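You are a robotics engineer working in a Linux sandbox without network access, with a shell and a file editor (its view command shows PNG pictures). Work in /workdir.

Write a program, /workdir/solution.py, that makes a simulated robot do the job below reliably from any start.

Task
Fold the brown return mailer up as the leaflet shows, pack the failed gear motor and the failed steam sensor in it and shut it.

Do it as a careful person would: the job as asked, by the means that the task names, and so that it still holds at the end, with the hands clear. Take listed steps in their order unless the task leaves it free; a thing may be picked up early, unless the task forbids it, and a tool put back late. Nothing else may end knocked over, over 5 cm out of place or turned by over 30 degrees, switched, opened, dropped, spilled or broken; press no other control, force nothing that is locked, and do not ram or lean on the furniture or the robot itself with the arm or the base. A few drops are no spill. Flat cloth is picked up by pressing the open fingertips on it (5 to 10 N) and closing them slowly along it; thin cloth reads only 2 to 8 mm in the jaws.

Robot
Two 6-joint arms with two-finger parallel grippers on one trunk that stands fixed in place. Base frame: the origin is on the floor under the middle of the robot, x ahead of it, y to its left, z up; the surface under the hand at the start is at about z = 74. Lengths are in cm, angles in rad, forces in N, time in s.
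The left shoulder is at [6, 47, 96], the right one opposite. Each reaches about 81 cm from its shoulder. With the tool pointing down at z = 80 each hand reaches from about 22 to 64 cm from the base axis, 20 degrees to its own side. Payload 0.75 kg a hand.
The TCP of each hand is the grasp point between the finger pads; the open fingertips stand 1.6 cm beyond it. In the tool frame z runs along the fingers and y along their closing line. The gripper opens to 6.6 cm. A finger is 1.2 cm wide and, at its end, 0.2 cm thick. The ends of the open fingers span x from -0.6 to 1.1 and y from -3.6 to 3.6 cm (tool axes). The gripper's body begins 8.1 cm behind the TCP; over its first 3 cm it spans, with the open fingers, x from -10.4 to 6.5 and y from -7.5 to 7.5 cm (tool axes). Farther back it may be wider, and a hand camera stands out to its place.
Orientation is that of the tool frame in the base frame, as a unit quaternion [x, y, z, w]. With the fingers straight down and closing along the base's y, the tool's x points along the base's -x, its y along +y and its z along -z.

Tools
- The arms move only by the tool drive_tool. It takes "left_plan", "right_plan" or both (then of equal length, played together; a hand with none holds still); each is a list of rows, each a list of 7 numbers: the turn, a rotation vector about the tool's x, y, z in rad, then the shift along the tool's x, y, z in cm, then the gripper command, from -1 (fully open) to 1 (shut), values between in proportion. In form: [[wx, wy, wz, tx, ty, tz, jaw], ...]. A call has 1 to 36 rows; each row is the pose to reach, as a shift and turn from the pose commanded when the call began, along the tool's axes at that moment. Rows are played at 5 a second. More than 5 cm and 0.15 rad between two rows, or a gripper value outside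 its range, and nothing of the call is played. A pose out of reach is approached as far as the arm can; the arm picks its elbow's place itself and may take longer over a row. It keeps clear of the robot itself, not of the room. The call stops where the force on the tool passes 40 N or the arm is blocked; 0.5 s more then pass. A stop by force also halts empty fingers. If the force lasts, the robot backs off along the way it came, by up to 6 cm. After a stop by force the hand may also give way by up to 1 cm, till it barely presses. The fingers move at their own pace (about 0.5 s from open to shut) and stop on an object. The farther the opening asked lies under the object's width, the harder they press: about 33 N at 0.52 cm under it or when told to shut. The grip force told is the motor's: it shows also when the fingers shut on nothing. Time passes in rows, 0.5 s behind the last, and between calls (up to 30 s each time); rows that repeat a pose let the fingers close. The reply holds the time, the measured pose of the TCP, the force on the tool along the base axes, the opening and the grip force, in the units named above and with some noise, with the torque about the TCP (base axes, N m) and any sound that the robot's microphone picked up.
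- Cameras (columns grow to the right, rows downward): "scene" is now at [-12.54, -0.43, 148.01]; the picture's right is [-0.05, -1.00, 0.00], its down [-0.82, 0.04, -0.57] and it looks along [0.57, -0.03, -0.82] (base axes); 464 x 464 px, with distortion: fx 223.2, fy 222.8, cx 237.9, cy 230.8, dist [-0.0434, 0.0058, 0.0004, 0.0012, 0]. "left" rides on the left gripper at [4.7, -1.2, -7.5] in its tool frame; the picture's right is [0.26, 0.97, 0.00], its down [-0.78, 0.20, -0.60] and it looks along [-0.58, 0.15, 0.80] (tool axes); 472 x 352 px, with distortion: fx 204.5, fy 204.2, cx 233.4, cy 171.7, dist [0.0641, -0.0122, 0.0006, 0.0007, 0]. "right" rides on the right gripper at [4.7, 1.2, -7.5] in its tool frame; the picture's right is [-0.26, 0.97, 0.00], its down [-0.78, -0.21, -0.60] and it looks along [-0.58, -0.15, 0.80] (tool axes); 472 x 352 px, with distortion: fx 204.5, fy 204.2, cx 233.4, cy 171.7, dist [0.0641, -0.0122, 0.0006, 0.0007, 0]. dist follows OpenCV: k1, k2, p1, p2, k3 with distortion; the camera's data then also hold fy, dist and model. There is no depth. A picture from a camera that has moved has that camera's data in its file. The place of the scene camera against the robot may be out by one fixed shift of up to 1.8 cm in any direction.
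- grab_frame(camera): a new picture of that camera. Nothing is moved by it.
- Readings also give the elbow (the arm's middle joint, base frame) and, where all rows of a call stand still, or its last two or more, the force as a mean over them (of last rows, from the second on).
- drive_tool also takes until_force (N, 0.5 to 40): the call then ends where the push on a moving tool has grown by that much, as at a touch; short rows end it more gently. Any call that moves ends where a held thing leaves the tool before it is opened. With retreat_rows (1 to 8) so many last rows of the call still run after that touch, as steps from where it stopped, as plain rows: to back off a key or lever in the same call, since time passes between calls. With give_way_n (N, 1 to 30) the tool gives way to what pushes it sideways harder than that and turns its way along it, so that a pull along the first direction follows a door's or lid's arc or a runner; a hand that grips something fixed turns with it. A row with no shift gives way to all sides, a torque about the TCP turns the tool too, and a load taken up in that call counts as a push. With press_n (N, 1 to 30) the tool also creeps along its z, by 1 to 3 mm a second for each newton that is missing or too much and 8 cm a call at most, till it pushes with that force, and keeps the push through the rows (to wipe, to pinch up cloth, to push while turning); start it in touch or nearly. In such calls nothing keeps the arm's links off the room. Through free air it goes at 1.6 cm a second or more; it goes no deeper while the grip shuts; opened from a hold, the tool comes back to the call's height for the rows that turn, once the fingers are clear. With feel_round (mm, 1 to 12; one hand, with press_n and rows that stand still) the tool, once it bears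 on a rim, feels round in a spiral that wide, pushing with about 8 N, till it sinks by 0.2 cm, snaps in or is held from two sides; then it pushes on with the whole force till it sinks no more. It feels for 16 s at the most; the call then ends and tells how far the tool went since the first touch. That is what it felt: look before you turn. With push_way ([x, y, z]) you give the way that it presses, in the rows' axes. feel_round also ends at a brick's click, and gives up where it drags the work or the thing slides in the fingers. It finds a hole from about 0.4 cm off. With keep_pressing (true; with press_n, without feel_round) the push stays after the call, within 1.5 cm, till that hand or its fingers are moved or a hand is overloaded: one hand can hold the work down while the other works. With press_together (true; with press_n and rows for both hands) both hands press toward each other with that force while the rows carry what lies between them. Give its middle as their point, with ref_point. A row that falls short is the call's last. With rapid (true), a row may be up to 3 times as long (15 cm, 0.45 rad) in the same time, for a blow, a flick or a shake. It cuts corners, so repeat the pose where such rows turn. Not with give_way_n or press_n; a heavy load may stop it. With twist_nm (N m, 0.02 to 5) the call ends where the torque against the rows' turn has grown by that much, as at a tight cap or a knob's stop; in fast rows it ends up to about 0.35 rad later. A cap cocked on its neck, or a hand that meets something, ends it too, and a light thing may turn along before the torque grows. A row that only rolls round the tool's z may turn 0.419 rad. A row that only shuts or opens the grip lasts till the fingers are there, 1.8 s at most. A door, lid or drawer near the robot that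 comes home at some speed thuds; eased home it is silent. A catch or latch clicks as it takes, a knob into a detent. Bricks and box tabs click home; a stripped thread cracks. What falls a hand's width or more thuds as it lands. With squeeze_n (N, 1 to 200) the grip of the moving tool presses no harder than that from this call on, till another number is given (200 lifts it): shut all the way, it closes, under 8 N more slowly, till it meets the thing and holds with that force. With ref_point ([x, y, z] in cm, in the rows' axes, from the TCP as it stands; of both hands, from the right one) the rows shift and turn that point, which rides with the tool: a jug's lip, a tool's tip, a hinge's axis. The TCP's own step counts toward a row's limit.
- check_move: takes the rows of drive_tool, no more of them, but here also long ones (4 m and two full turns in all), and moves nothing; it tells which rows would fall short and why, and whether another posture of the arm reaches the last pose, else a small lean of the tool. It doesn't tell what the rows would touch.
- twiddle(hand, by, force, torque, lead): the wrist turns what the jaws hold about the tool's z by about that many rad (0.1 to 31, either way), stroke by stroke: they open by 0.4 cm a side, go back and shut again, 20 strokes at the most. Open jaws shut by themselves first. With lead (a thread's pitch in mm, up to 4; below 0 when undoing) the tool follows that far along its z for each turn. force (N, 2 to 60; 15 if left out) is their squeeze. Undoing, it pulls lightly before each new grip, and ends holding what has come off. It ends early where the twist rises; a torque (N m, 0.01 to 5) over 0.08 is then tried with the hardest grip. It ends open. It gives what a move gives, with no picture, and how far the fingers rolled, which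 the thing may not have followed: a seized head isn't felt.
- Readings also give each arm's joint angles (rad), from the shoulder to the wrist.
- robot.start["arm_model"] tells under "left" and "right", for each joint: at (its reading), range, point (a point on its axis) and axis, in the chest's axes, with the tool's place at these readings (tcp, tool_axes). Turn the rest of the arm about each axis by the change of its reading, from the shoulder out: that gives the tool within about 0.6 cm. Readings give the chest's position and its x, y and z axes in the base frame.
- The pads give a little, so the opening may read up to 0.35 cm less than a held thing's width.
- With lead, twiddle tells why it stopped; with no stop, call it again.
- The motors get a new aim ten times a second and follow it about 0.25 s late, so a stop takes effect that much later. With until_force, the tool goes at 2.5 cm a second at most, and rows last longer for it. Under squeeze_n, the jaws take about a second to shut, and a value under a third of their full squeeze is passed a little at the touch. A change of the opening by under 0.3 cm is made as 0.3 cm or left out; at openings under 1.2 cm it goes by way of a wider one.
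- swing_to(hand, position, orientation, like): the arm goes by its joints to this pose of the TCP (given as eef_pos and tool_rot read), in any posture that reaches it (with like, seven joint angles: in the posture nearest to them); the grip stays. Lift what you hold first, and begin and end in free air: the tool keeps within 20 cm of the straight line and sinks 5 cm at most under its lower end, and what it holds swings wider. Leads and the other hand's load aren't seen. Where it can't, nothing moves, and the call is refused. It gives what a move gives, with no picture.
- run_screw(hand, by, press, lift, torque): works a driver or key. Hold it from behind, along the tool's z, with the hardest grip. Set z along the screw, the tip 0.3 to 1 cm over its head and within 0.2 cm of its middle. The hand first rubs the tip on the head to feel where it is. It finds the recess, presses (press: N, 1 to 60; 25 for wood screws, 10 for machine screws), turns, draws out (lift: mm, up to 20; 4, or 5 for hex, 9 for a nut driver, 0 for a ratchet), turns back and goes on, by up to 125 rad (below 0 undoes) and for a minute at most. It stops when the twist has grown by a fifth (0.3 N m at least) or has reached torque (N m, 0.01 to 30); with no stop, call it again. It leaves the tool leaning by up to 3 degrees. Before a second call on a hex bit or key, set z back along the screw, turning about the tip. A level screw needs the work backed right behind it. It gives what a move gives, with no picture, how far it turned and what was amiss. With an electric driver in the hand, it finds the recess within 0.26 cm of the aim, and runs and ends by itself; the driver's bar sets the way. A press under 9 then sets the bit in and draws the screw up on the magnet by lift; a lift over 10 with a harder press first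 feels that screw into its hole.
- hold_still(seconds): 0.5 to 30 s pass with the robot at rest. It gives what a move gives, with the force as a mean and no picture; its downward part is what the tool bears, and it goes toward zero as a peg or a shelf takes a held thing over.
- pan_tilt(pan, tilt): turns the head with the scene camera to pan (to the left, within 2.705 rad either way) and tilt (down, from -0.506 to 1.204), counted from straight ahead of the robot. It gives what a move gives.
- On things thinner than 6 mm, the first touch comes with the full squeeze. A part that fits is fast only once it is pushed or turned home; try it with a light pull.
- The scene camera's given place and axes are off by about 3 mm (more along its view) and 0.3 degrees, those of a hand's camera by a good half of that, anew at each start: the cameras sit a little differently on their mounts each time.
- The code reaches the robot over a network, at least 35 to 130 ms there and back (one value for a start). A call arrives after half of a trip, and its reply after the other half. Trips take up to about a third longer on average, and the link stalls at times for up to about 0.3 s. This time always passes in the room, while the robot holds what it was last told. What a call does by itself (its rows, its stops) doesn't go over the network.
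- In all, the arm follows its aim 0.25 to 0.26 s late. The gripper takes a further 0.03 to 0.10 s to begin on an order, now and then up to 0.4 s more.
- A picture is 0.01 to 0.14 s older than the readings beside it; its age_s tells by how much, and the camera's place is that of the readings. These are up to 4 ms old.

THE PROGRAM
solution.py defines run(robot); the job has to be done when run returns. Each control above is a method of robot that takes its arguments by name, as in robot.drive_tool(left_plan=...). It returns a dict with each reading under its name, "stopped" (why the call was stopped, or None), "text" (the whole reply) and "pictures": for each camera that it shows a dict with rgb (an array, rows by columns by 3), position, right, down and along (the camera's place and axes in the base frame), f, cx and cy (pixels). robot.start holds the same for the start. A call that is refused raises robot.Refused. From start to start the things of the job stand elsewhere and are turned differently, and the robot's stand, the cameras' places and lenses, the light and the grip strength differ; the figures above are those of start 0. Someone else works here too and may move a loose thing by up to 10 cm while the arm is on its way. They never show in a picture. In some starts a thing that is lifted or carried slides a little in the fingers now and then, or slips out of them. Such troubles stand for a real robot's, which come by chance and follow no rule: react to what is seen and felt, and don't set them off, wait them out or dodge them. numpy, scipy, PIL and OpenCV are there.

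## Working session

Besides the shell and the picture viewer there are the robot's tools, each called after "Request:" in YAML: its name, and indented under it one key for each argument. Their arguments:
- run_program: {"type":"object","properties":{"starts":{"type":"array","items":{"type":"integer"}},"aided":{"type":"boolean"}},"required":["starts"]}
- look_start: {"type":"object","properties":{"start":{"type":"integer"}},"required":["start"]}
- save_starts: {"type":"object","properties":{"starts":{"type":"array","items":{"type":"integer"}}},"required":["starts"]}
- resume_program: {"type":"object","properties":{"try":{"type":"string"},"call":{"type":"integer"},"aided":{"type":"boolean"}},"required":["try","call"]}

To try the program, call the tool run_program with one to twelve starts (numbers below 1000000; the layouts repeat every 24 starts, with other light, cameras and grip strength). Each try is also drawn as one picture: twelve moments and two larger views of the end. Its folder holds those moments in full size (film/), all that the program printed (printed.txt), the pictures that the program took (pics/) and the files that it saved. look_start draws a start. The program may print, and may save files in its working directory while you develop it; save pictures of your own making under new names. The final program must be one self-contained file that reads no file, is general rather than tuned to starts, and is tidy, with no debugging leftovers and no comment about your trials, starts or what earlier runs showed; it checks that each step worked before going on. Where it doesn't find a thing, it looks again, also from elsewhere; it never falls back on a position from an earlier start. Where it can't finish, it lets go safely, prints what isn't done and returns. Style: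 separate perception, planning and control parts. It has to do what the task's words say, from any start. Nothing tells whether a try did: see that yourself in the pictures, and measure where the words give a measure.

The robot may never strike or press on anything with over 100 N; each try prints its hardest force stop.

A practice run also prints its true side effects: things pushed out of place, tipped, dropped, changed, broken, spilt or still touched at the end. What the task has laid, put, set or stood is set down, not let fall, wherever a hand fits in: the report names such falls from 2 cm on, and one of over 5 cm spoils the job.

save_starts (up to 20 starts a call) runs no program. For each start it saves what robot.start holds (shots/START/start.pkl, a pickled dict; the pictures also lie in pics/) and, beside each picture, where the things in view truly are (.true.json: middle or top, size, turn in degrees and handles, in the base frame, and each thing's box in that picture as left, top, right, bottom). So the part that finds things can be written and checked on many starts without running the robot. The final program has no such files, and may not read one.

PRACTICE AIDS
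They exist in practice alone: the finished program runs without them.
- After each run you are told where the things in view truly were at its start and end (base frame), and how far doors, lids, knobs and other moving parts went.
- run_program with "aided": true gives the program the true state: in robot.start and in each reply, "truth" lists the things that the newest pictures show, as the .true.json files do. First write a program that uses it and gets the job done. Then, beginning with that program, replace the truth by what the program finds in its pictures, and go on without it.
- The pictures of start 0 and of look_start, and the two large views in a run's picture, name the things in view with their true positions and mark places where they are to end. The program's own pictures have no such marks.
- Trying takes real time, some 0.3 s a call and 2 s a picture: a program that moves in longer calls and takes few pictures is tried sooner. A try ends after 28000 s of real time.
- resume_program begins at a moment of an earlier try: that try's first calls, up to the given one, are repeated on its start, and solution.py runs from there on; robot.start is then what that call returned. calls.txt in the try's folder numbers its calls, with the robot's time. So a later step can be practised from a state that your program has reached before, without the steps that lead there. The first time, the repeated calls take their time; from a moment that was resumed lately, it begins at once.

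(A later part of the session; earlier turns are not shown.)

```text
truly, at the end (base frame, cm): brown return mailer right wall top middle [35.8, -7.2, 80.0], turned to 81.0 degrees (shut 90.0, open 0.0); brown return mailer left wall top middle [37.5, 8.7, 79.9], turned to 91.0 degrees (shut 90.0, open 0.0); brown return mailer right outer wall middle [35.8, -7.5, 77.1], turned to 89.6 degrees (shut 90.0, open 0.0); brown return mailer right inner wall middle [35.9, -6.8, 77.2], turned to 98.2 degrees (shut 90.0, open 0.0); brown return mailer left outer wall middle [37.6, 9.1, 77.1], turned to 89.5 degrees (shut 90.0, open 0.0); brown return mailer right lid wing middle [36.1, -5.9, 77.7], turned to 103.3 degrees (shut 90.0, open 0.0); brown return mailer left inner wall middle [37.5, 8.4, 77.1], turned to 88.3 degrees (shut 90.0, open 0.0); brown return mailer left lid wing middle [37.5, 7.6, 77.6], turned to 98.1 degrees (shut 90.0, open 0.0); brown return mailer lid middle [36.7, 0.8, 79.7], turned to 91.5 degrees (shut 90.0, open 0.0); brown return mailer front wall middle [31.8, 1.3, 77.0], turned to 89.2 degrees (shut 90.0, open 0.0); brown return mailer back wall middle [41.5, 0.2, 77.1], turned to 91.3 degrees (shut 90.0, open 0.0); leaflet middle [71.9, -7.1, 87.3], turned -94.0 degrees
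truly, parts that move: brown return mailer right front ear turns from 90 (shut) to 0 (open) degrees: -0 at the start, -16.8 to 172 on the way, 89.4 at the end; brown return mailer right outer wall turns from 90 (shut) to 0 (open) degrees: -0 at the start, -0 to 91.1 on the way, 89.6 at the end; brown return mailer right wall top turns from 90 (shut) to 0 (open) degrees: -0 at the start, -0 to 88.9 on the way, 81 at the end; brown return mailer right inner wall turns from 90 (shut) to 0 (open) degrees: -0 at the start, -0 to 109.3 on the way, 98.2 at the end; brown return mailer front wall turns from 90 (shut) to 0 (open) degrees: 0 at the start, 0 to 144.1 on the way, 89.2 at the end; brown return mailer right back ear turns from 90 (shut) to 0 (open) degrees: 0 at the start, -8.2 to 172 on the way, 89.4 at the end; brown return mailer left back ear turns from 90 (shut) to 0 (open) degrees: 0 at the start, -25 to 172 on the way, 89.4 at the end; brown return mailer left lid wing turns from 90 (shut) to 0 (open) degrees: 0 at the start, 0 to 172 on the way, 98.1 at the end
Could not roll the left side wall in: stopped in row 4 (left hand): the force on the tool passed its limit at 40 N (the readings are from after the stop); the commanded pose is now the measured one.
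ALL DONE (resume call 438) t=627

start 41: the program ran to its end; ended at 592 s after 445 calls; force stops 1, the hardest at 40 N; side effects: none; picture: runs/087_start41/film.png
truly, at the start (base frame, cm): brown return mailer middle [33.5, 5.2, 74.1], turned -128.0 degrees; failed gear motor middle [42.6, 32.7, 74.9], turned 84.0 degrees; brown return mailer inside top [33.8, 5.0, 74.3], turned -128.0 degrees; failed steam sensor middle [39.1, -26.2, 74.9], turned -169.0 degrees; brown return mailer right back ear middle [33.3, -7.5, 74.1], turned to 0.0 degrees (shut 90.0, open 0.0); brown return mailer right lid wing middle [39.9, -11.6, 74.1], turned to 0.0 degrees (shut 90.0, open 0.0); brown return mailer left front ear middle [33.6, 17.9, 74.1], turned to -0.0 degrees (shut 90.0, open 0.0); brown return mailer right wall top middle [24.6, -6.2, 74.1], turned to -0.0 degrees (shut 90.0, open 0.0); brown return mailer right inner wall middle [22.6, -8.7, 74.1], turned to -0.0 degrees (shut 90.0, open 0.0); brown return mailer right outer wall middle [26.6, -3.7, 74.1], turned to -0.0 degrees (shut 90.0, open 0.0); brown return mailer left wall top middle [42.4, 16.6, 74.1], turned to -0.0 degrees (shut 90.0, open 0.0); brown return mailer left outer wall middle [40.4, 14.1, 74.1], turned to -0.0 degrees (shut 90.0, open 0.0); brown return mailer left inner wall middle [44.3, 19.1, 74.1], turned to -0.0 degrees (shut 90.0, open 0.0); brown return mailer back wall middle [39.6, 0.4, 74.1], turned to -0.0 degrees (shut 90.0, open 0.0); brown return mailer lid middle [45.7, -4.3, 74.1], turned to -0.0 degrees (shut 90.0, open 0.0); brown return mailer front wall middle [27.3, 10.0, 74.1], turned to 0.0 degrees (shut 90.0, open 0.0)
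truly, at the end (base frame, cm): brown return mailer right wall top middle [35.4, -7.2, 80.0], turned to 81.1 degrees (shut 90.0, open 0.0); brown return mailer left wall top middle [35.7, 8.8, 80.0], turned to 81.2 degrees (shut 90.0, open 0.0); brown return mailer right outer wall middle [35.4, -7.5, 77.1], turned to 89.6 degrees (shut 90.0, open 0.0); brown return mailer right inner wall middle [35.4, -6.8, 77.2], turned to 98.1 degrees (shut 90.0, open 0.0); brown return mailer left outer wall middle [35.7, 9.2, 77.1], turned to 89.6 degrees (shut 90.0, open 0.0); brown return mailer right lid wing middle [35.6, -5.9, 77.7], turned to 103.2 degrees (shut 90.0, open 0.0); brown return mailer left inner wall middle [35.7, 8.5, 77.2], turned to 98.0 degrees (shut 90.0, open 0.0); brown return mailer left lid wing middle [35.8, 7.8, 77.6], turned to 96.7 degrees (shut 90.0, open 0.0); brown return mailer lid middle [35.6, 0.8, 79.7], turned to 91.5 degrees (shut 90.0, open 0.0); brown return mailer front wall middle [30.6, 0.9, 77.0], turned to 89.1 degrees (shut 90.0, open 0.0); brown return mailer back wall middle [40.4, 0.7, 77.1], turned to 91.3 degrees (shut 90.0, open 0.0); leaflet middle [71.9, 13.5, 87.3], turned -81.0 degrees
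truly, parts that move: brown return mailer right back ear turns from 90 (shut) to 0 (open) degrees: 0 at the start, -25.9 to 172 on the way, 89.4 at the end; brown return mailer right lid wing turns from 90 (shut) to 0 (open) degrees: 0 at the start, 0 to 172 on the way, 103.2 at the end; brown return mailer left front ear turns from 90 (shut) to 0 (open) degrees: -0 at the start, -18.2 to 172 on the way, 89.4 at the end; brown return mailer right wall top turns from 90 (shut) to 0 (open) degrees: -0 at the start, -0 to 90 on the way, 81.1 at the end; brown return mailer right inner wall turns from 90 (shut) to 0 (open) degrees: -0 at the start, -0 to 109.6 on the way, 98.1 at the end; brown return mailer right outer wall turns from 90 (shut) to 0 (open) degrees: -0 at the start, -0 to 90.5 on the way, 89.6 at the end; brown return mailer left wall top turns from 90 (shut) to 0 (open) degrees: -0 at the start, -0.1 to 99.4 on the way, 81.2 at the end; brown return mailer left outer wall turns from 90 (shut) to 0 (open) degrees: -0 at the start, -0 to 90.4 on the way, 89.6 at the end
Could not roll the left side wall in: stopped in row 4 (left hand): the force on the tool passed its limit at 40 N (the readings are from after the stop); the commanded pose is now the measured one.
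ALL DONE (resume call 444) t=592

start 42: the program ran to its end; ended at 535 s after 381 calls; force stops 4, the hardest at 40 N; side effects: none; picture: runs/087_start42/film.png
truly, at the start (base frame, cm): brown return mailer middle [38.1, -5.7, 74.1], turned -52.0 degrees; failed gear motor middle [40.2, 32.2, 74.9], turned 74.0 degrees; brown return mailer inside top [38.5, -5.5, 74.3], turned -52.0 degrees; failed steam sensor middle [48.3, -32.3, 74.9], turned 42.0 degrees; brown return mailer left back ear middle [38.0, 7.0, 74.1], turned to 0.0 degrees (shut 90.0, open 0.0); brown return mailer left inner wall middle [27.3, 8.2, 74.1], turned to -0.0 degrees (shut 90.0, open 0.0); brown return mailer left wall top middle [29.3, 5.7, 74.1], turned to -0.0 degrees (shut 90.0, open 0.0); brown return mailer left outer wall middle [31.2, 3.2, 74.1], turned to -0.0 degrees (shut 90.0, open 0.0); brown return mailer left lid wing middle [44.7, 11.1, 74.1], turned to 0.0 degrees (shut 90.0, open 0.0); brown return mailer left front ear middle [25.9, -2.4, 74.1], turned to -0.0 degrees (shut 90.0, open 0.0); brown return mailer back wall middle [44.3, -0.9, 74.1], turned to -0.0 degrees (shut 90.0, open 0.0); brown return mailer lid middle [50.4, 3.7, 74.1], turned to -0.0 degrees (shut 90.0, open 0.0); brown return mailer right front ear middle [38.3, -18.4, 74.1], turned to -0.0 degrees (shut 90.0, open 0.0); brown return mailer right inner wall middle [48.9, -19.7, 74.1], turned to -0.0 degrees (shut 90.0, open 0.0); brown return mailer right wall top middle [47.0, -17.2, 74.1], turned to -0.0 degrees (shut 90.0, open 0.0); brown return mailer right outer wall middle [45.0, -14.6, 74.1], turned to -0.0 degrees (shut 90.0, open 0.0)
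truly, at the end (base frame, cm): brown return mailer middle [35.6, 0.5, 74.1], turned -91.0 degrees; failed gear motor middle [43.2, 39.2, 74.9], turned 74.0 degrees; brown return mailer inside top [36.0, 0.5, 74.3], turned -91.0 degrees; failed steam sensor middle [43.1, -39.0, 74.9], turned -55.0 degrees; brown return mailer left lid wing middle [40.6, 9.7, 84.7], turned to 0.4 degrees (shut 90.0, open 0.0); brown return mailer right lid wing middle [40.4, -8.9, 84.7], turned to 0.1 degrees (shut 90.0, open 0.0); brown return mailer left wall top middle [35.7, 8.5, 80.0], turned to 82.2 degrees (shut 90.0, open 0.0); brown return mailer right wall top middle [35.5, -7.5, 80.0], turned to 81.3 degrees (shut 90.0, open 0.0); brown return mailer tuck flap middle [40.3, 0.4, 92.0], turned to 0.4 degrees (shut 90.0, open 0.0); brown return mailer left outer wall middle [35.7, 8.8, 77.1], turned to 89.6 degrees (shut 90.0, open 0.0); brown return mailer left inner wall middle [35.7, 8.1, 77.2], turned to 97.0 degrees (shut 90.0, open 0.0); brown return mailer right outer wall middle [35.5, -7.9, 77.1], turned to 89.6 degrees (shut 90.0, open 0.0); brown return mailer left back ear middle [38.5, 8.5, 76.9], turned to 89.4 degrees (shut 90.0, open 0.0); brown return mailer left front ear middle [33.0, 8.5, 76.9], turned to 89.4 degrees (shut 90.0, open 0.0); brown return mailer right inner wall middle [35.5, -7.1, 77.2], turned to 97.9 degrees (shut 90.0, open 0.0); brown return mailer right back ear middle [38.3, -7.6, 76.9], turned to 89.4 degrees (shut 90.0, open 0.0)
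truly, parts that move: brown return mailer left back ear turns from 90 (shut) to 0 (open) degrees: 0 at the start, -24.2 to 172 on the way, 89.4 at the end; brown return mailer left inner wall turns from 90 (shut) to 0 (open) degrees: -0 at the start, -0 to 109.9 on the way, 97 at the end; brown return mailer left wall top turns from 90 (shut) to 0 (open) degrees: -0 at the start, -0 to 99.4 on the way, 82.2 at the end; brown return mailer left outer wall turns from 90 (shut) to 0 (open) degrees: -0 at the start, -0 to 90.5 on the way, 89.6 at the end; brown return mailer left lid wing turns from 90 (shut) to 0 (open) degrees: 0 at the start, 0 to 0.5 on the way, 0.4 at the end; brown return mailer left front ear turns from 90 (shut) to 0 (open) degrees: -0 at the start, -14.9 to 172 on the way, 89.4 at the end; brown return mailer back wall turns from 90 (shut) to 0 (open) degrees: -0 at the start, -0 to 141.2 on the way, 89.9 at the end; brown return mailer lid turns from 90 (shut) to 0 (open) degrees: -0 at the start, -3.2 to 4.3 on the way, 1 at the end
Could not roll the left side wall in: stopped in row 4 (left hand): the force on the tool passed its limit at 40 N (the readings are from after the stop); the commanded pose is now the measured one.
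Could not roll the left side wall in: stopped in row 2 (left hand): the force on the tool passed its limit at 40 N (the readings are from after the stop); the commanded pose is now the measured one.
Could not roll the left side wall in: stopped in row 3 (left hand): the force on the tool passed its limit at 40 N (the readings are from after the stop); the commanded pose is now the measured one.
Could not roll the left side wall in: stopped in row 2 (left hand): the force on the tool passed its limit at 40 N (the readings are from after the stop); the commanded pose is now the measured one.
Not done from roll the left side wall in

start 43: the program ran to its end; ended at 146 s after 121 calls; force stops 0; side effects: none; picture: runs/087_start43/film.png
truly, at the start (base frame, cm): brown return mailer middle [36.6, -2.9, 74.1], turned -54.0 degrees; failed gear motor middle [39.3, 31.7, 74.9], turned -25.0 degrees; brown return mailer inside top [36.9, -2.6, 74.3], turned -54.0 degrees; failed steam sensor middle [49.4, -33.2, 74.9], turned -49.0 degrees; brown return mailer left back ear middle [36.9, 9.8, 74.1], turned to 0.0 degrees (shut 90.0, open 0.0); brown return mailer left wall top middle [28.1, 8.9, 74.1], turned to -0.0 degrees (shut 90.0, open 0.0); brown return mailer left outer wall middle [30.0, 6.3, 74.1], turned to -0.0 degrees (shut 90.0, open 0.0); brown return mailer left inner wall middle [26.3, 11.4, 74.1], turned to -0.0 degrees (shut 90.0, open 0.0); brown return mailer left lid wing middle [43.7, 13.7, 74.1], turned to 0.0 degrees (shut 90.0, open 0.0); brown return mailer back wall middle [42.9, 1.7, 74.1], turned to -0.0 degrees (shut 90.0, open 0.0); brown return mailer left front ear middle [24.5, 0.9, 74.1], turned to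 -0.0 degrees (shut 90.0, open 0.0); brown return mailer right front ear middle [36.3, -15.5, 74.1], turned to -0.0 degrees (shut 90.0, open 0.0); brown return mailer front wall middle [30.3, -7.4, 74.1], turned to 0.0 degrees (shut 90.0, open 0.0); brown return mailer lid middle [49.1, 6.2, 74.1], turned to -0.0 degrees (shut 90.0, open 0.0); brown return mailer right outer wall middle [43.2, -12.0, 74.1], turned to -0.0 degrees (shut 90.0, open 0.0); brown return mailer right wall top middle [45.1, -14.6, 74.1], turned to -0.0 degrees (shut 90.0, open 0.0)
truly, at the end (base frame, cm): brown return mailer middle [36.6, -2.9, 74.2], turned -54.0 degrees; failed gear motor middle [43.0, 39.0, 74.9], turned -25.0 degrees; brown return mailer inside top [36.9, -2.6, 74.3], turned -54.0 degrees; failed steam sensor middle [42.9, -39.2, 74.9], turned -54.0 degrees; brown return mailer right inner wall middle [46.9, -17.2, 74.2], turned to -0.0 degrees (shut 90.0, open 0.0); brown return mailer left inner wall middle [26.3, 11.5, 74.2], turned to -0.0 degrees (shut 90.0, open 0.0); brown return mailer right wall top middle [45.0, -14.6, 74.2], turned to -0.0 degrees (shut 90.0, open 0.0); brown return mailer left wall top middle [28.1, 8.9, 74.2], turned to -0.0 degrees (shut 90.0, open 0.0); brown return mailer right outer wall middle [43.1, -12.0, 74.2], turned to 0.0 degrees (shut 90.0, open 0.0); brown return mailer left outer wall middle [30.0, 6.3, 74.2], turned to 0.1 degrees (shut 90.0, open 0.0); brown return mailer right front ear middle [36.3, -15.5, 74.8], turned to -0.0 degrees (shut 90.0, open 0.0); brown return mailer left front ear middle [24.5, 1.0, 74.8], turned to 0.1 degrees (shut 90.0, open 0.0); brown return mailer right back ear middle [48.7, -6.6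, 74.1], turned to -0.0 degrees (shut 90.0, open 0.0); brown return mailer left back ear middle [36.9, 9.8, 74.2], turned to 0.0 degrees (shut 90.0, open 0.0); brown return mailer right lid wing middle [54.6, -1.4, 74.2], turned to -0.0 degrees (shut 90.0, open 0.0); brown return mailer left lid wing middle [43.7, 13.7, 74.2], turned to 0.0 degrees (shut 90.0, open 0.0)
truly, parts that move: brown return mailer left back ear turns from 90 (shut) to 0 (open) degrees: 0 at the start, 0 to 0 on the way, 0 at the end; brown return mailer left wall top turns from 90 (shut) to 0 (open) degrees: -0 at the start, -0 to -0 on the way, -0 at the end; brown return mailer left outer wall turns from 90 (shut) to 0 (open) degrees: -0 at the start, -0 to 0.1 on the way, 0.1 at the end; brown return mailer left inner wall turns from 90 (shut) to 0 (open) degrees: -0 at the start, -0 to -0 on the way, -0 at the end; brown return mailer left lid wing turns from 90 (shut) to 0 (open) degrees: 0 at the start, 0 to 0 on the way, 0 at the end; brown return mailer back wall turns from 90 (shut) to 0 (open) degrees: -0 at the start, -0 to -0 on the way, 0 at the end; brown return mailer left front ear turns from 90 (shut) to 0 (open) degrees: -0 at the start, -0 to 0.1 on the way, 0.1 at the end; brown return mailer right front ear turns from 90 (shut) to 0 (open) degrees: -0 at the start, -0 to -0 on the way, -0 at the end
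Could not fold the front wall up: the mailer is no longer where it was.
Could not fold the front wall up: the mailer is no longer where it was.
Could not fold the front wall up: the mailer is no longer where it was.
Could not fold the front wall up: the mailer is no longer where it was.
Not done from fold the front wall up

start 44: the program ran to its end; ended at 538 s after 377 calls; force stops 4, the hardest at 40 N; side effects: none; picture: runs/087_start44/film.png
truly, at the start (base frame, cm): brown return mailer middle [34.2, -13.4, 74.1], turned -75.0 degrees; failed gear motor middle [38.8, 24.7, 74.9], turned -35.0 degrees; brown return mailer inside top [34.6, -13.3, 74.3], turned -75.0 degrees; failed steam sensor middle [58.0, -24.8, 74.9], turned -13.0 degrees; brown return mailer right inner wall middle [38.8, -30.4, 74.1], turned to -0.0 degrees (shut 90.0, open 0.0); brown return mailer right wall top middle [38.0, -27.4, 74.1], turned to -0.0 degrees (shut 90.0, open 0.0); brown return mailer right back ear middle [44.3, -21.2, 74.1], turned to 0.0 degrees (shut 90.0, open 0.0); brown return mailer right outer wall middle [37.2, -24.3, 74.1], turned to -0.0 degrees (shut 90.0, open 0.0); brown return mailer right lid wing middle [51.6, -18.4, 74.1], turned to 0.0 degrees (shut 90.0, open 0.0); brown return mailer left inner wall middle [29.6, 3.6, 74.1], turned to -0.0 degrees (shut 90.0, open 0.0); brown return mailer left wall top middle [30.5, 0.6, 74.1], turned to -0.0 degrees (shut 90.0, open 0.0); brown return mailer right front ear middle [29.5, -25.2, 74.1], turned to -0.0 degrees (shut 90.0, open 0.0); brown return mailer left back ear middle [39.0, -1.6, 74.1], turned to 0.0 degrees (shut 90.0, open 0.0); brown return mailer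 left outer wall middle [31.3, -2.5, 74.1], turned to -0.0 degrees (shut 90.0, open 0.0); brown return mailer left lid wing middle [46.7, -0.4, 74.1], turned to 0.0 degrees (shut 90.0, open 0.0); brown return mailer back wall middle [41.8, -11.4, 74.1], turned to -0.0 degrees (shut 90.0, open 0.0)
truly, at the end (base frame, cm): brown return mailer middle [34.8, 0.2, 74.1], turned -92.0 degrees; failed gear motor middle [42.6, 38.9, 74.9], turned -36.0 degrees; brown return mailer inside top [35.2, 0.2, 74.3], turned -92.0 degrees; failed steam sensor middle [42.8, -39.6, 74.9], turned -55.0 degrees; brown return mailer right lid wing middle [39.3, -9.2, 84.7], turned to 0.2 degrees (shut 90.0, open 0.0); brown return mailer left lid wing middle [39.9, 9.4, 84.7], turned to 0.2 degrees (shut 90.0, open 0.0); brown return mailer right wall top middle [34.6, -7.8, 80.0], turned to 79.9 degrees (shut 90.0, open 0.0); brown return mailer left wall top middle [35.1, 8.2, 80.0], turned to 81.6 degrees (shut 90.0, open 0.0); brown return mailer tuck flap middle [39.4, 0.1, 92.0], turned to 0.8 degrees (shut 90.0, open 0.0); brown return mailer left outer wall middle [35.1, 8.6, 77.1], turned to 89.6 degrees (shut 90.0, open 0.0); brown return mailer right outer wall middle [34.6, -8.1, 77.1], turned to 89.6 degrees (shut 90.0, open 0.0); brown return mailer right inner wall middle [34.6, -7.4, 77.3], turned to 99.3 degrees (shut 90.0, open 0.0); brown return mailer left inner wall middle [35.0, 7.8, 77.2], turned to 97.6 degrees (shut 90.0, open 0.0); brown return mailer left front ear middle [32.3, 8.3, 76.9], turned to 89.4 degrees (shut 90.0, open 0.0); brown return mailer right back ear middle [37.4, -7.9, 76.9], turned to 89.4 degrees (shut 90.0, open 0.0); brown return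 mailer right front ear middle [31.8, -7.7, 76.9], turned to 89.4 degrees (shut 90.0, open 0.0)
truly, parts that move: brown return mailer right inner wall turns from 90 (shut) to 0 (open) degrees: -0 at the start, -0 to 100.4 on the way, 99.3 at the end; brown return mailer right wall top turns from 90 (shut) to 0 (open) degrees: -0 at the start, -0 to 90.7 on the way, 79.9 at the end; brown return mailer right back ear turns from 90 (shut) to 0 (open) degrees: 0 at the start, -10.5 to 172 on the way, 89.4 at the end; brown return mailer right outer wall turns from 90 (shut) to 0 (open) degrees: -0 at the start, -0 to 90.6 on the way, 89.6 at the end; brown return mailer right lid wing turns from 90 (shut) to 0 (open) degrees: 0 at the start, 0 to 0.2 on the way, 0.2 at the end; brown return mailer left inner wall turns from 90 (shut) to 0 (open) degrees: -0 at the start, -0 to 109.6 on the way, 97.6 at the end; brown return mailer left wall top turns from 90 (shut) to 0 (open) degrees: -0 at the start, -0 to 99.5 on the way, 81.6 at the end; brown return mailer right front ear turns from 90 (shut) to 0 (open) degrees: -0 at the start, -18 to 172 on the way, 89.4 at the end
Could not roll the left side wall in: stopped in row 2 (left hand): the force on the tool passed its limit at 40 N (the readings are from after the stop); the commanded pose is now the measured one.
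Could not roll the left side wall in: stopped in row 3 (left hand): the force on the tool passed its limit at 40 N (the readings are from after the stop); the commanded pose is now the measured one.
Could not roll the left side wall in: stopped in row 3 (left hand): the force on the tool passed its limit at 40 N (the readings are from after the stop); the commanded pose is now the measured one.
Could not roll the left side wall in: stopped in row 3 (left hand): the force on the tool passed its limit at 40 N (the readings are from after the stop); the commanded pose is now the measured one.
Not done from roll the left side wall in

start 45: the program ran to its end; ended at 539 s after 388 calls; force stops 4, the hardest at 40 N; side effects: none; picture: runs/087_start45/film.png
truly, at the start (base frame, cm): brown return mailer middle [36.6, -8.6, 74.1], turned -86.0 degrees; failed gear motor middle [44.3, 33.8, 74.9], turned 89.0 degrees; brown return mailer inside top [37.0, -8.5, 74.3], turned -86.0 degrees; failed steam sensor middle [56.4, -33.5, 74.9], turned -172.0 degrees; brown return mailer left inner wall middle [35.3, 9.0, 74.1], turned to -0.0 degrees (shut 90.0, open 0.0); brown return mailer left wall top middle [35.5, 5.9, 74.1], turned to -0.0 degrees (shut 90.0, open 0.0); brown return mailer left outer wall middle [35.7, 2.7, 74.1], turned to -0.0 degrees (shut 90.0, open 0.0); brown return mailer left front ear middle [28.2, 1.0, 74.1], turned to -0.0 degrees (shut 90.0, open 0.0); brown return mailer left back ear middle [43.5, 2.1, 74.1], turned to 0.0 degrees (shut 90.0, open 0.0); brown return mailer left lid wing middle [51.3, 1.9, 74.1], turned to 0.0 degrees (shut 90.0, open 0.0); brown return mailer front wall middle [28.8,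 -9.1, 74.1], turned to 0.0 degrees (shut 90.0, open 0.0); brown return mailer back wall middle [44.4, -8.0, 74.1], turned to -0.0 degrees (shut 90.0, open 0.0); brown return mailer lid middle [52.0, -7.4, 74.1], turned to -0.0 degrees (shut 90.0, open 0.0); brown return mailer right front ear middle [29.7, -19.2, 74.1], turned to -0.0 degrees (shut 90.0, open 0.0); brown return mailer right outer wall middle [37.4, -19.8, 74.1], turned to -0.0 degrees (shut 90.0, open 0.0); brown return mailer right back ear middle [45.0, -18.1, 74.1], turned to 0.0 degrees (shut 90.0, open 0.0)
truly, at the end (base frame, cm): brown return mailer middle [35.9, 0.4, 74.1], turned -91.0 degrees; failed gear motor middle [43.1, 38.8, 74.9], turned 89.0 degrees; brown return mailer inside top [36.3, 0.4, 74.3], turned -91.0 degrees; failed steam sensor middle [42.7, -39.2, 74.9], turned 127.0 degrees; brown return mailer right lid wing middle [40.5, -9.0, 84.7], turned to 0.2 degrees (shut 90.0, open 0.0); brown return mailer left lid wing middle [41.0, 9.5, 84.7], turned to 0.0 degrees (shut 90.0, open 0.0); brown return mailer right wall top middle [35.7, -7.7, 80.0], turned to 81.5 degrees (shut 90.0, open 0.0); brown return mailer left wall top middle [36.1, 8.4, 80.0], turned to 84.0 degrees (shut 90.0, open 0.0); brown return mailer tuck flap middle [40.6, 0.3, 92.0], turned to 0.5 degrees (shut 90.0, open 0.0); brown return mailer right outer wall middle [35.7, -8.0, 77.1], turned to 89.6 degrees (shut 90.0, open 0.0); brown return mailer right inner wall middle [35.7, -7.3, 77.2], turned to 97.7 degrees (shut 90.0, open 0.0); brown return mailer left outer wall middle [36.1, 8.7, 77.1], turned to 89.5 degrees (shut 90.0, open 0.0); brown return mailer right back ear middle [38.5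, -7.7, 76.9], turned to 89.4 degrees (shut 90.0, open 0.0); brown return mailer right front ear middle [32.9, -7.6, 76.9], turned to 89.4 degrees (shut 90.0, open 0.0); brown return mailer left inner wall middle [36.1, 8.0, 77.2], turned to 95.3 degrees (shut 90.0, open 0.0); brown return mailer left back ear middle [38.9, 8.3, 76.9], turned to 89.4 degrees (shut 90.0, open 0.0)
truly, parts that move: brown return mailer left inner wall turns from 90 (shut) to 0 (open) degrees: -0 at the start, -0 to 110.5 on the way, 95.3 at the end; brown return mailer left wall top turns from 90 (shut) to 0 (open) degrees: -0 at the start, -0 to 99.7 on the way, 84 at the end; brown return mailer left outer wall turns from 90 (shut) to 0 (open) degrees: -0 at the start, -0 to 90.4 on the way, 89.5 at the end; brown return mailer left front ear turns from 90 (shut) to 0 (open) degrees: -0 at the start, -18.3 to 172 on the way, 89.4 at the end; brown return mailer left back ear turns from 90 (shut) to 0 (open) degrees: 0 at the start, -8.6 to 172 on the way, 89.4 at the end; brown return mailer left lid wing turns from 90 (shut) to 0 (open) degrees: 0 at the start, 0 to 0 on the way, 0 at the end; brown return mailer front wall turns from 90 (shut) to 0 (open) degrees: 0 at the start, 0 to 144.7 on the way, 89.6 at the end; brown return mailer back wall turns from 90 (shut) to 0 (open) degrees: -0 at the start, -0 to 140.2 on the way, 89.7 at the end
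Could not roll the left side wall in: stopped in row 3 (left hand): the force on the tool passed its limit at 40 N (the readings are from after the stop); the commanded pose is now the measured one.
Could not roll the left side wall in: stopped in row 4 (left hand): the force on the tool passed its limit at 40 N (the readings are from after the stop); the commanded pose is now the measured one.
Could not roll the left side wall in: stopped in row 3 (left hand): the force on the tool passed its limit at 40 N (the readings are from after the stop); the commanded pose is now the measured one.
Could not roll the left side wall in: stopped in row 2 (left hand): the force on the tool passed its limit at 40 N (the readings are from after the stop); the commanded pose is now the measured one.
Not done from roll the left side wall in

start 46: the program ran to its end; ended at 527 s after 403 calls; force stops 0; side effects: none; picture: runs/087_start46/film.png
truly, at the start (base frame, cm): brown return mailer middle [38.2, -2.6, 74.1], turned -120.0 degrees; failed gear motor middle [40.6, 31.2, 74.9], turned -72.0 degrees; brown return mailer inside top [38.5, -2.8, 74.3], turned -120.0 degrees; failed steam sensor middle [44.1, -28.6, 74.9], turned 93.0 degrees; brown return mailer left front ear middle [36.7, 10.0, 74.1], turned to -0.0 degrees (shut 90.0, open 0.0); brown return mailer right wall top middle [30.9, -15.1, 74.1], turned to -0.0 degrees (shut 90.0, open 0.0); brown return mailer right outer wall middle [32.5, -12.3, 74.1], turned to -0.0 degrees (shut 90.0, open 0.0); brown return mailer right inner wall middle [29.3, -17.8, 74.1], turned to -0.0 degrees (shut 90.0, open 0.0); brown return mailer front wall middle [31.5, 1.4, 74.1], turned to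 0.0 degrees (shut 90.0, open 0.0); brown return mailer left outer wall middle [43.9, 7.1, 74.1], turned to -0.0 degrees (shut 90.0, open 0.0); brown return mailer right back ear middle [39.7, -15.2, 74.1], turned to 0.0 degrees (shut 90.0, open 0.0); brown return mailer left wall top middle [45.6, 9.9, 74.1], turned to -0.0 degrees (shut 90.0, open 0.0); brown return mailer right front ear middle [26.5, -7.4, 74.1], turned to -0.0 degrees (shut 90.0, open 0.0); brown return mailer left inner wall middle [47.2, 12.6, 74.1], turned to -0.0 degrees (shut 90.0, open 0.0); brown return mailer right lid wing middle [46.8, -18.4, 74.1], turned to 0.0 degrees (shut 90.0, open 0.0); brown return mailer back wall middle [44.9, -6.5, 74.1], turned to -0.0 degrees (shut 90.0, open 0.0)
truly, at the end (base frame, cm): brown return mailer right wall top middle [34.2, -6.2, 80.0], turned to 80.1 degrees (shut 90.0, open 0.0); brown return mailer left wall top middle [32.9, 9.8, 80.0], turned to 82.0 degrees (shut 90.0, open 0.0); brown return mailer right lid wing middle [33.9, -4.9, 78.6], turned to 103.2 degrees (shut 90.0, open 0.0); brown return mailer right outer wall middle [34.2, -6.5, 77.1], turned to 89.6 degrees (shut 90.0, open 0.0); brown return mailer left lid wing middle [32.8, 8.8, 78.5], turned to 96.5 degrees (shut 90.0, open 0.0); brown return mailer left outer wall middle [32.9, 10.2, 77.1], turned to 89.6 degrees (shut 90.0, open 0.0); brown return mailer left inner wall middle [32.9, 9.5, 77.2], turned to 97.2 degrees (shut 90.0, open 0.0); brown return mailer lid middle [33.6, 1.9, 80.6], turned to 81.2 degrees (shut 90.0, open 0.0); brown return mailer tuck flap middle [29.0, 1.5, 78.7], turned to 97.2 degrees (shut 90.0, open 0.0); brown return mailer back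 wall middle [38.4, 2.2, 77.1], turned to 90.8 degrees (shut 90.0, open 0.0); brown return mailer front wall middle [28.6, 1.5, 77.0], turned to 89.3 degrees (shut 90.0, open 0.0); leaflet middle [75.2, 1.1, 87.3], turned -92.0 degrees
truly, parts that move: brown return mailer left front ear turns from 90 (shut) to 0 (open) degrees: -0 at the start, -16.9 to 172 on the way, 89.4 at the end; brown return mailer right wall top turns from 90 (shut) to 0 (open) degrees: -0 at the start, -0 to 90.5 on the way, 80.1 at the end; brown return mailer right outer wall turns from 90 (shut) to 0 (open) degrees: -0 at the start, -0 to 90.6 on the way, 89.6 at the end; brown return mailer right inner wall turns from 90 (shut) to 0 (open) degrees: -0 at the start, -0 to 110 on the way, 99.1 at the end; brown return mailer front wall turns from 90 (shut) to 0 (open) degrees: 0 at the start, 0 to 144.1 on the way, 89.3 at the end; brown return mailer left outer wall turns from 90 (shut) to 0 (open) degrees: -0 at the start, -0.1 to 90.4 on the way, 89.6 at the end; brown return mailer right back ear turns from 90 (shut) to 0 (open) degrees: 0 at the start, -24.8 to 172 on the way, 89.4 at the end; brown return mailer left wall top turns from 90 (shut) to 0 (open) degrees: -0 at the start, -0 to 99.6 on the way, 82 at the end
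Could not move the gear motor out of the way: stopped in row 6 (left hand): the held thing left the tool; the commanded pose is now the measured one.
ALL DONE (resume call 402) t=527

start 47: the program ran to its end; ended at 561 s after 396 calls; force stops 5, the hardest at 40 N; side effects: none; picture: runs/087_start47/film.png
truly, at the start (base frame, cm): brown return mailer middle [35.1, -1.9, 74.1], turned -82.0 degrees; failed gear motor middle [39.5, 29.3, 74.9], turned -104.0 degrees; brown return mailer inside top [35.5, -1.9, 74.3], turned -82.0 degrees; failed steam sensor middle [30.6, -28.9, 74.9], turned -89.0 degrees; brown return mailer left wall top middle [33.0, 12.4, 74.1], turned to -0.0 degrees (shut 90.0, open 0.0); brown return mailer left outer wall middle [33.5, 9.2, 74.1], turned to -0.0 degrees (shut 90.0, open 0.0); brown return mailer right inner wall middle [37.6, -19.4, 74.1], turned to -0.0 degrees (shut 90.0, open 0.0); brown return mailer left inner wall middle [32.6, 15.5, 74.1], turned to -0.0 degrees (shut 90.0, open 0.0); brown return mailer right wall top middle [37.2, -16.2, 74.1], turned to -0.0 degrees (shut 90.0, open 0.0); brown return mailer right outer wall middle [36.7, -13.0, 74.1], turned to -0.0 degrees (shut 90.0, open 0.0); brown return mailer left back ear middle [41.2, 9.2, 74.1], turned to 0.0 degrees (shut 90.0, open 0.0); brown return mailer left front ear middle [26.1, 7.0, 74.1], turned to -0.0 degrees (shut 90.0, open 0.0); brown return mailer right front ear middle [29.0, -13.0, 74.1], turned to -0.0 degrees (shut 90.0, open 0.0); brown return mailer right back ear middle [44.1, -10.8, 74.1], turned to 0.0 degrees (shut 90.0, open 0.0); brown return mailer back wall middle [42.8, -0.8, 74.1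], turned to -0.0 degrees (shut 90.0, open 0.0); brown return mailer front wall middle [27.4, -3.0, 74.1], turned to 0.0 degrees (shut 90.0, open 0.0)
truly, at the end (base frame, cm): brown return mailer middle [35.1, 1.1, 74.1], turned -91.0 degrees; failed gear motor middle [43.1, 39.3, 74.9], turned -103.0 degrees; brown return mailer inside top [35.5, 1.1, 74.3], turned -91.0 degrees; failed steam sensor middle [42.5, -39.2, 74.9], turned -54.0 degrees; brown return mailer left lid wing middle [40.1, 10.4, 84.7], turned to 0.2 degrees (shut 90.0, open 0.0); brown return mailer right lid wing middle [39.9, -8.3, 84.7], turned to 0.2 degrees (shut 90.0, open 0.0); brown return mailer left wall top middle [35.2, 9.1, 80.0], turned to 79.0 degrees (shut 90.0, open 0.0); brown return mailer right wall top middle [35.0, -6.9, 80.0], turned to 82.3 degrees (shut 90.0, open 0.0); brown return mailer left outer wall middle [35.2, 9.5, 77.1], turned to 89.6 degrees (shut 90.0, open 0.0); brown return mailer tuck flap middle [39.9, 1.1, 92.0], turned to 0.4 degrees (shut 90.0, open 0.0); brown return mailer left inner wall middle [35.2, 8.7, 77.3], turned to 100.2 degrees (shut 90.0, open 0.0); brown return mailer right outer wall middle [35.0, -7.2, 77.1], turned to 89.6 degrees (shut 90.0, open 0.0); brown return mailer left front ear middle [32.4, 9.1, 76.9], turned to 89.4 degrees (shut 90.0, open 0.0); brown return mailer left back ear middle [38.0, 9.1, 76.9], turned to 89.4 degrees (shut 90.0, open 0.0); brown return mailer right inner wall middle [35.0, -6.5, 77.2], turned to 96.9 degrees (shut 90.0, open 0.0); brown return mailer right back ear middle [37.8, -6.9, 76.9], turned to 89.4 degrees (shut 90.0, open 0.0)
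truly, parts that move: brown return mailer left wall top turns from 90 (shut) to 0 (open) degrees: -0 at the start, -0 to 99.4 on the way, 79 at the end; brown return mailer left outer wall turns from 90 (shut) to 0 (open) degrees: -0 at the start, -0 to 90.4 on the way, 89.6 at the end; brown return mailer right inner wall turns from 90 (shut) to 0 (open) degrees: -0 at the start, -0 to 104.4 on the way, 96.9 at the end; brown return mailer left inner wall turns from 90 (shut) to 0 (open) degrees: -0 at the start, -0 to 107.1 on the way, 100.2 at the end; brown return mailer right wall top turns from 90 (shut) to 0 (open) degrees: -0 at the start, -0 to 88.2 on the way, 82.3 at the end; brown return mailer right outer wall turns from 90 (shut) to 0 (open) degrees: -0 at the start, -0 to 91 on the way, 89.6 at the end; brown return mailer left back ear turns from 90 (shut) to 0 (open) degrees: 0 at the start, -25.3 to 172 on the way, 89.4 at the end; brown return mailer left front ear turns from 90 (shut) to 0 (open) degrees: -0 at the start, -16.5 to 172 on the way, 89.4 at the end
Could not fold the front wall up: stopped in row 6 (left hand): the force on the tool passed its limit at 40 N (the readings are from after the stop); the commanded pose is now the measured one.
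Could not roll the left side wall in: stopped in row 3 (left hand): the force on the tool passed its limit at 40 N (the readings are from after the stop); the commanded pose is now the measured one.
Could not roll the left side wall in: stopped in row 4 (left hand): the force on the tool passed its limit at 40 N (the readings are from after the stop); the commanded pose is now the measured one.
Could not roll the left side wall in: stopped in row 4 (left hand): the force on the tool passed its limit at 40 N (the readings are from after the stop); the commanded pose is now the measured one.
Could not roll the left side wall in: stopped in row 4 (left hand): the force on the tool passed its limit at 40 N (the readings are from after the stop); the commanded pose is now the measured one.
Not done from roll the left side wall in

start 50: the program ran to its end; ended at 515 s after 378 calls; force stops 4, the hardest at 40 N; side effects: none; picture: runs/087_start50/film.png
truly, at the start (base frame, cm): brown return mailer middle [39.8, -1.9, 74.1], turned -121.0 degrees; failed gear motor middle [48.8, 31.7, 74.9], turned 27.0 degrees; brown return mailer inside top [40.2, -2.1, 74.3], turned -121.0 degrees; failed steam sensor middle [36.8, -23.9, 74.9], turned -167.0 degrees; brown return mailer left front ear middle [38.5, 10.7, 74.1], turned to -0.0 degrees (shut 90.0, open 0.0); brown return mailer left wall top middle [47.3, 10.5, 74.1], turned to -0.0 degrees (shut 90.0, open 0.0); brown return mailer left inner wall middle [48.9, 13.2, 74.1], turned to -0.0 degrees (shut 90.0, open 0.0); brown return mailer left outer wall middle [45.6, 7.7, 74.1], turned to -0.0 degrees (shut 90.0, open 0.0); brown return mailer front wall middle [33.2, 2.1, 74.1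], turned to 0.0 degrees (shut 90.0, open 0.0); brown return mailer right wall top middle [32.3, -14.3, 74.1], turned to -0.0 degrees (shut 90.0, open 0.0); brown return mailer right outer wall middle [34.0, -11.5, 74.1], turned to -0.0 degrees (shut 90.0, open 0.0); brown return mailer right inner wall middle [30.7, -17.0, 74.1], turned to -0.0 degrees (shut 90.0, open 0.0); brown return mailer right front ear middle [28.1, -6.6, 74.1], turned to -0.0 degrees (shut 90.0, open 0.0); brown return mailer right back ear middle [41.2, -14.5, 74.1], turned to 0.0 degrees (shut 90.0, open 0.0); brown return mailer left back ear middle [51.6, 2.8, 74.1], turned to 0.0 degrees (shut 90.0, open 0.0); brown return mailer back wall middle [46.5, -5.9, 74.1], turned to -0.0 degrees (shut 90.0, open 0.0)
truly, at the end (base frame, cm): brown return mailer middle [34.1, 0.6, 74.1], turned -91.0 degrees; failed gear motor middle [42.5, 39.3, 74.9], turned 27.0 degrees; brown return mailer inside top [34.5, 0.6, 74.3], turned -91.0 degrees; failed steam sensor middle [42.4, -38.8, 74.9], turned 126.0 degrees; brown return mailer left lid wing middle [39.1, 9.8, 84.7], turned to 0.2 degrees (shut 90.0, open 0.0); brown return mailer right lid wing middle [38.7, -8.8, 84.7], turned to 0.4 degrees (shut 90.0, open 0.0); brown return mailer left wall top middle [34.3, 8.6, 80.0], turned to 81.7 degrees (shut 90.0, open 0.0); brown return mailer right wall top middle [33.9, -7.4, 80.0], turned to 79.9 degrees (shut 90.0, open 0.0); brown return mailer left outer wall middle [34.3, 9.0, 77.1], turned to 89.6 degrees (shut 90.0, open 0.0); brown return mailer tuck flap middle [38.7, 0.5, 92.0], turned to 0.5 degrees (shut 90.0, open 0.0); brown return mailer left inner wall middle [34.3, 8.3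, 77.2], turned to 97.5 degrees (shut 90.0, open 0.0); brown return mailer right outer wall middle [33.9, -7.7, 77.1], turned to 89.6 degrees (shut 90.0, open 0.0); brown return mailer left back ear middle [37.1, 8.6, 76.9], turned to 89.4 degrees (shut 90.0, open 0.0); brown return mailer left front ear middle [31.5, 8.7, 76.9], turned to 89.4 degrees (shut 90.0, open 0.0); brown return mailer right inner wall middle [33.9, -7.0, 77.3], turned to 99.3 degrees (shut 90.0, open 0.0); brown return mailer right back ear middle [36.7, -7.5, 76.9], turned to 89.4 degrees (shut 90.0, open 0.0)
truly, parts that move: brown return mailer left front ear turns from 90 (shut) to 0 (open) degrees: -0 at the start, -19.4 to 172 on the way, 89.4 at the end; brown return mailer left wall top turns from 90 (shut) to 0 (open) degrees: -0 at the start, -0.1 to 99.5 on the way, 81.7 at the end; brown return mailer left inner wall turns from 90 (shut) to 0 (open) degrees: -0 at the start, -0 to 111.6 on the way, 97.5 at the end; brown return mailer left outer wall turns from 90 (shut) to 0 (open) degrees: -0 at the start, -0 to 90.4 on the way, 89.6 at the end; brown return mailer front wall turns from 90 (shut) to 0 (open) degrees: 0 at the start, 0 to 145.1 on the way, 89.6 at the end; brown return mailer right wall top turns from 90 (shut) to 0 (open) degrees: -0 at the start, -0 to 91.1 on the way, 79.9 at the end; brown return mailer right outer wall turns from 90 (shut) to 0 (open) degrees: -0 at the start, -0 to 90.5 on the way, 89.6 at the end; brown return mailer right inner wall turns from 90 (shut) to 0 (open) degrees: -0 at the start, -0 to 100.5 on the way, 99.3 at the end
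Could not roll the left side wall in: stopped in row 4 (left hand): the force on the tool passed its limit at 40 N (the readings are from after the stop); the commanded pose is now the measured one.
Could not roll the left side wall in: stopped in row 2 (left hand): the force on the tool passed its limit at 40 N (the readings are from after the stop); the commanded pose is now the measured one.
Could not roll the left side wall in: stopped in row 4 (left hand): the force on the tool passed its limit at 40 N (the readings are from after the stop); the commanded pose is now the measured one.
Could not roll the left side wall in: stopped in row 4 (left hand): the force on the tool passed its limit at 40 N (the readings are from after the stop); the commanded pose is now the measured one.
Not done from roll the left side wall in

start 53: the program ran to its end; ended at 628 s after 446 calls; force stops 1, the hardest at 40 N; side effects: none; picture: runs/087_start53/film.png
truly, at the start (base frame, cm): brown return mailer middle [39.4, -3.0, 74.1], turned -120.0 degrees; failed gear motor middle [36.5, 29.2, 74.9], turned 106.0 degrees; brown return mailer inside top [39.7, -3.2, 74.3], turned -120.0 degrees; failed steam sensor middle [39.0, -26.2, 74.9], turned 38.0 degrees; brown return mailer left front ear middle [37.7, 9.6, 74.1], turned to -0.0 degrees (shut 90.0, open 0.0); brown return mailer left inner wall middle [48.1, 12.4, 74.1], turned to -0.0 degrees (shut 90.0, open 0.0); brown return mailer left wall top middle [46.5, 9.6, 74.1], turned to -0.0 degrees (shut 90.0, open 0.0); brown return mailer right back ear middle [41.1, -15.5, 74.1], turned to 0.0 degrees (shut 90.0, open 0.0); brown return mailer left outer wall middle [44.9, 6.8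, 74.1], turned to -0.0 degrees (shut 90.0, open 0.0); brown return mailer right wall top middle [32.3, -15.6, 74.1], turned to -0.0 degrees (shut 90.0, open 0.0); brown return mailer right outer wall middle [33.8, -12.8, 74.1], turned to -0.0 degrees (shut 90.0, open 0.0); brown return mailer right inner wall middle [30.7, -18.3, 74.1], turned to -0.0 degrees (shut 90.0, open 0.0); brown return mailer right lid wing middle [48.2, -18.7, 74.1], turned to 0.0 degrees (shut 90.0, open 0.0); brown return mailer front wall middle [32.6, 0.9, 74.1], turned to 0.0 degrees (shut 90.0, open 0.0); brown return mailer right front ear middle [27.8, -8.0, 74.1], turned to -0.0 degrees (shut 90.0, open 0.0); brown return mailer back wall middle [46.2, -6.8, 74.1], turned to -0.0 degrees (shut 90.0, open 0.0)
truly, at the end (base frame, cm): brown return mailer left wall top middle [33.8, 9.2, 80.0], turned to 80.3 degrees (shut 90.0, open 0.0); brown return mailer right wall top middle [33.6, -6.8, 80.0], turned to 82.7 degrees (shut 90.0, open 0.0); brown return mailer right outer wall middle [33.6, -7.1, 77.1], turned to 89.6 degrees (shut 90.0, open 0.0); brown return mailer left outer wall middle [33.8, 9.6, 77.1], turned to 89.6 degrees (shut 90.0, open 0.0); brown return mailer left inner wall middle [33.8, 8.8, 77.2], turned to 98.9 degrees (shut 90.0, open 0.0); brown return mailer right inner wall middle [33.7, -6.4, 77.2], turned to 96.6 degrees (shut 90.0, open 0.0); brown return mailer left lid wing middle [33.9, 8.2, 77.6], turned to 96.6 degrees (shut 90.0, open 0.0); brown return mailer right lid wing middle [33.8, -5.5, 77.7], turned to 103.2 degrees (shut 90.0, open 0.0); brown return mailer lid middle [33.8, 1.2, 79.7], turned to 91.5 degrees (shut 90.0, open 0.0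); brown return mailer back wall middle [38.6, 1.2, 77.1], turned to 91.2 degrees (shut 90.0, open 0.0); brown return mailer front wall middle [28.8, 1.3, 77.0], turned to 89.2 degrees (shut 90.0, open 0.0)
truly, parts that move: brown return mailer left front ear turns from 90 (shut) to 0 (open) degrees: -0 at the start, -18 to 172 on the way, 89.4 at the end; brown return mailer left inner wall turns from 90 (shut) to 0 (open) degrees: -0 at the start, -0 to 111.7 on the way, 98.9 at the end; brown return mailer left wall top turns from 90 (shut) to 0 (open) degrees: -0 at the start, -0 to 99.5 on the way, 80.3 at the end; brown return mailer right back ear turns from 90 (shut) to 0 (open) degrees: 0 at the start, -24.2 to 172 on the way, 89.4 at the end; brown return mailer left outer wall turns from 90 (shut) to 0 (open) degrees: -0 at the start, -0.1 to 90.4 on the way, 89.6 at the end; brown return mailer right wall top turns from 90 (shut) to 0 (open) degrees: -0 at the start, -0.1 to 92.4 on the way, 82.7 at the end; brown return mailer right outer wall turns from 90 (shut) to 0 (open) degrees: -0 at the start, -0 to 90.7 on the way, 89.6 at the end; brown return mailer right inner wall turns from 90 (shut) to 0 (open) degrees: -0 at the start, -0.1 to 101.9 on the way, 96.6 at the end
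Could not roll the left side wall in: stopped in row 4 (left hand): the force on the tool passed its limit at 40 N (the readings are from after the stop); the commanded pose is now the measured one.
Could not pack the gear motor: stopped in row 5 (left hand): the held thing left the tool; the commanded pose is now the measured one.
ALL DONE (resume call 445) t=627
```

```bash
cd /workdir; W=200 M=2 dev/tr 087_start42 7; W=200 dev/lg 086_start24 'seat_tab|click' | sed 's/<roll_side_wall:[0-9]*//'
```

```text
--- /workdir/runs/087_start42
[275] 390s move seat_tab:293 | l [7.9 -0.4 3.5] e[0.3 0.8 0.5] F[9 -4 7] w1.55 | box[36.1, 0.6, 74.3] -3 t1 lt=81 li=87
[276] 391s move seat_tab:299 | l [8. -0.4 3.3] e[0.4 0.9 0.3] F[9 -3 4] w1.89 |
[277] 393s move seat_tab:291 | l [7.8 -0.4 3.4] e[0.3 0.9 0.4] F[8 -3 6] w1.41 | box[36.1, 0.7, 74.3] -3 t1 lt=76 li=94
[278] 395s move seat_tab:293 | l [8.1 -0.4 3.4] e[0.6 0.8 0.4] F[13 -6 9] w0.93 | box[36.0, 0.7, 74.3] -3 t1 lt=70 li=110
[279] 396s move seat_tab:296 | l [8.2 -0.4 3. ] e[0.8 1.1 0.5] F[10 -12 31] w0.96 | box[36.2, 0.8, 74.1] -5 t0 L=-3
  !! 280 seat_tab:296 ['stopped in row 4 (left hand): the force on the tool passed its limit at 40 N (the readings are from after the stop); the commanded pose is now the measured one']
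[280] 397s move seat_tab:296 | l [8.2 -0.4 3.1] e[-0. 0. 0.] F[5 -3 4] w0.96 | box[36.2, 0.8, 74.2] -5 t0 lt=72 li=108
## Could not roll the left side wall in: stopped in row 4 (left hand): the force on the tool passed its limit at 40 N (the readings are from after the stop); the commanded pose is now the measured one
--
[305] 431s move roll_side_wall:316 | l [8.3 -0.4 3.3] e[0.4 0.8 0.3] F[-1 4 0] w1.59 | box[36.0, 0.5, 74.3] -3 t1
[306] 432s move seat_tab:291 | l [8.1 -0.5 3.3] e[-0.1 0.6 0.3] F[-11 8 0] w0.93 | box[36.0, 0.5, 74.3] -2 t1
[307] 434s move seat_tab:293 | l [8. -0.5 3.3] e[0.4 0.6 0.3] F[9 -5 5] w0.93 | box[35.7, 1.0, 74.3] -4 t1
[308] 436s move seat_tab:296 | l [8.1 -0.5 3. ] e[0.6 0.8 0.5] F[6 -9 26] w0.96 | box[35.9, 1.1, 74.1] -6 t0
[309] 437s move seat_tab:296 | l [8.2 -0.5 2.9] e[0.5 0.7 0.9] F[12 -16 34] w1.0 | box[35.9, 1.0, 74.1] -6 t0
  !! 310 seat_tab:296 ['stopped in row 2 (left hand): the force on the tool passed its limit at 40 N (the readings are from after the stop); the commanded pose is now the measured one']
[310] 438s move seat_tab:296 | l [8.2 -0.5 2.9] e[-0. 0. 0.] F[2 -2 2] w0.96 | box[35.9, 1.0, 74.2] -6 t0
## Could not roll the left side wall in: stopped in row 2 (left hand): the force on the tool passed its limit at 40 N (the readings are from after the stop); the commanded pose is now the measured one
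--- /workdir/runs/086_start24
[234] 334s move seat_tab:301 | r [7.9 -0.5 3.2] e[-0.1 0.4 0.1] F[-5 3 0] w1.01 | rt=70 ri=106
[235] 336s move seat_tab:303 | r [7.9 -0.5 3.1] e[0.3 0.4 0.1] F[9 -5 8] w0.84 | box[34.8, 0.5, 74.1] -1 t0 rt=75
  !! 236 seat_tab:306 ['heard: click']
[236] 338s move seat_tab:306 | r [8. -0.4 2.9] e[0.2 0.3 0.4] F[8 -13 34] w0.88 | box[34.8, 0.6, 74.1] -1 t0 rt=81 ri=99
[274] 387s move seat_tab:301 | l [7.5 -0.8 3. ] e[-0.4 0. 0. ] F[-11 5 -2] w1.85 | box[35.3, 0.2, 74.1] 0 t0 lt=91 li=72
[275] 389s move seat_tab:303 | l [8. -0.7 3. ] e[0.2 0.1 0. ] F[8 -4 6] w0.84 | box[35.2, 0.4, 74.1] -1 t0 lt=71 li=109
  !! 276 seat_tab:306 ['heard: click']
[276] 391s move seat_tab:306 | l [7.9 -0.7 2.9] e[0.2 0. 0.3] F[11 -14 33] w0.88 | lt=82 li=99
```

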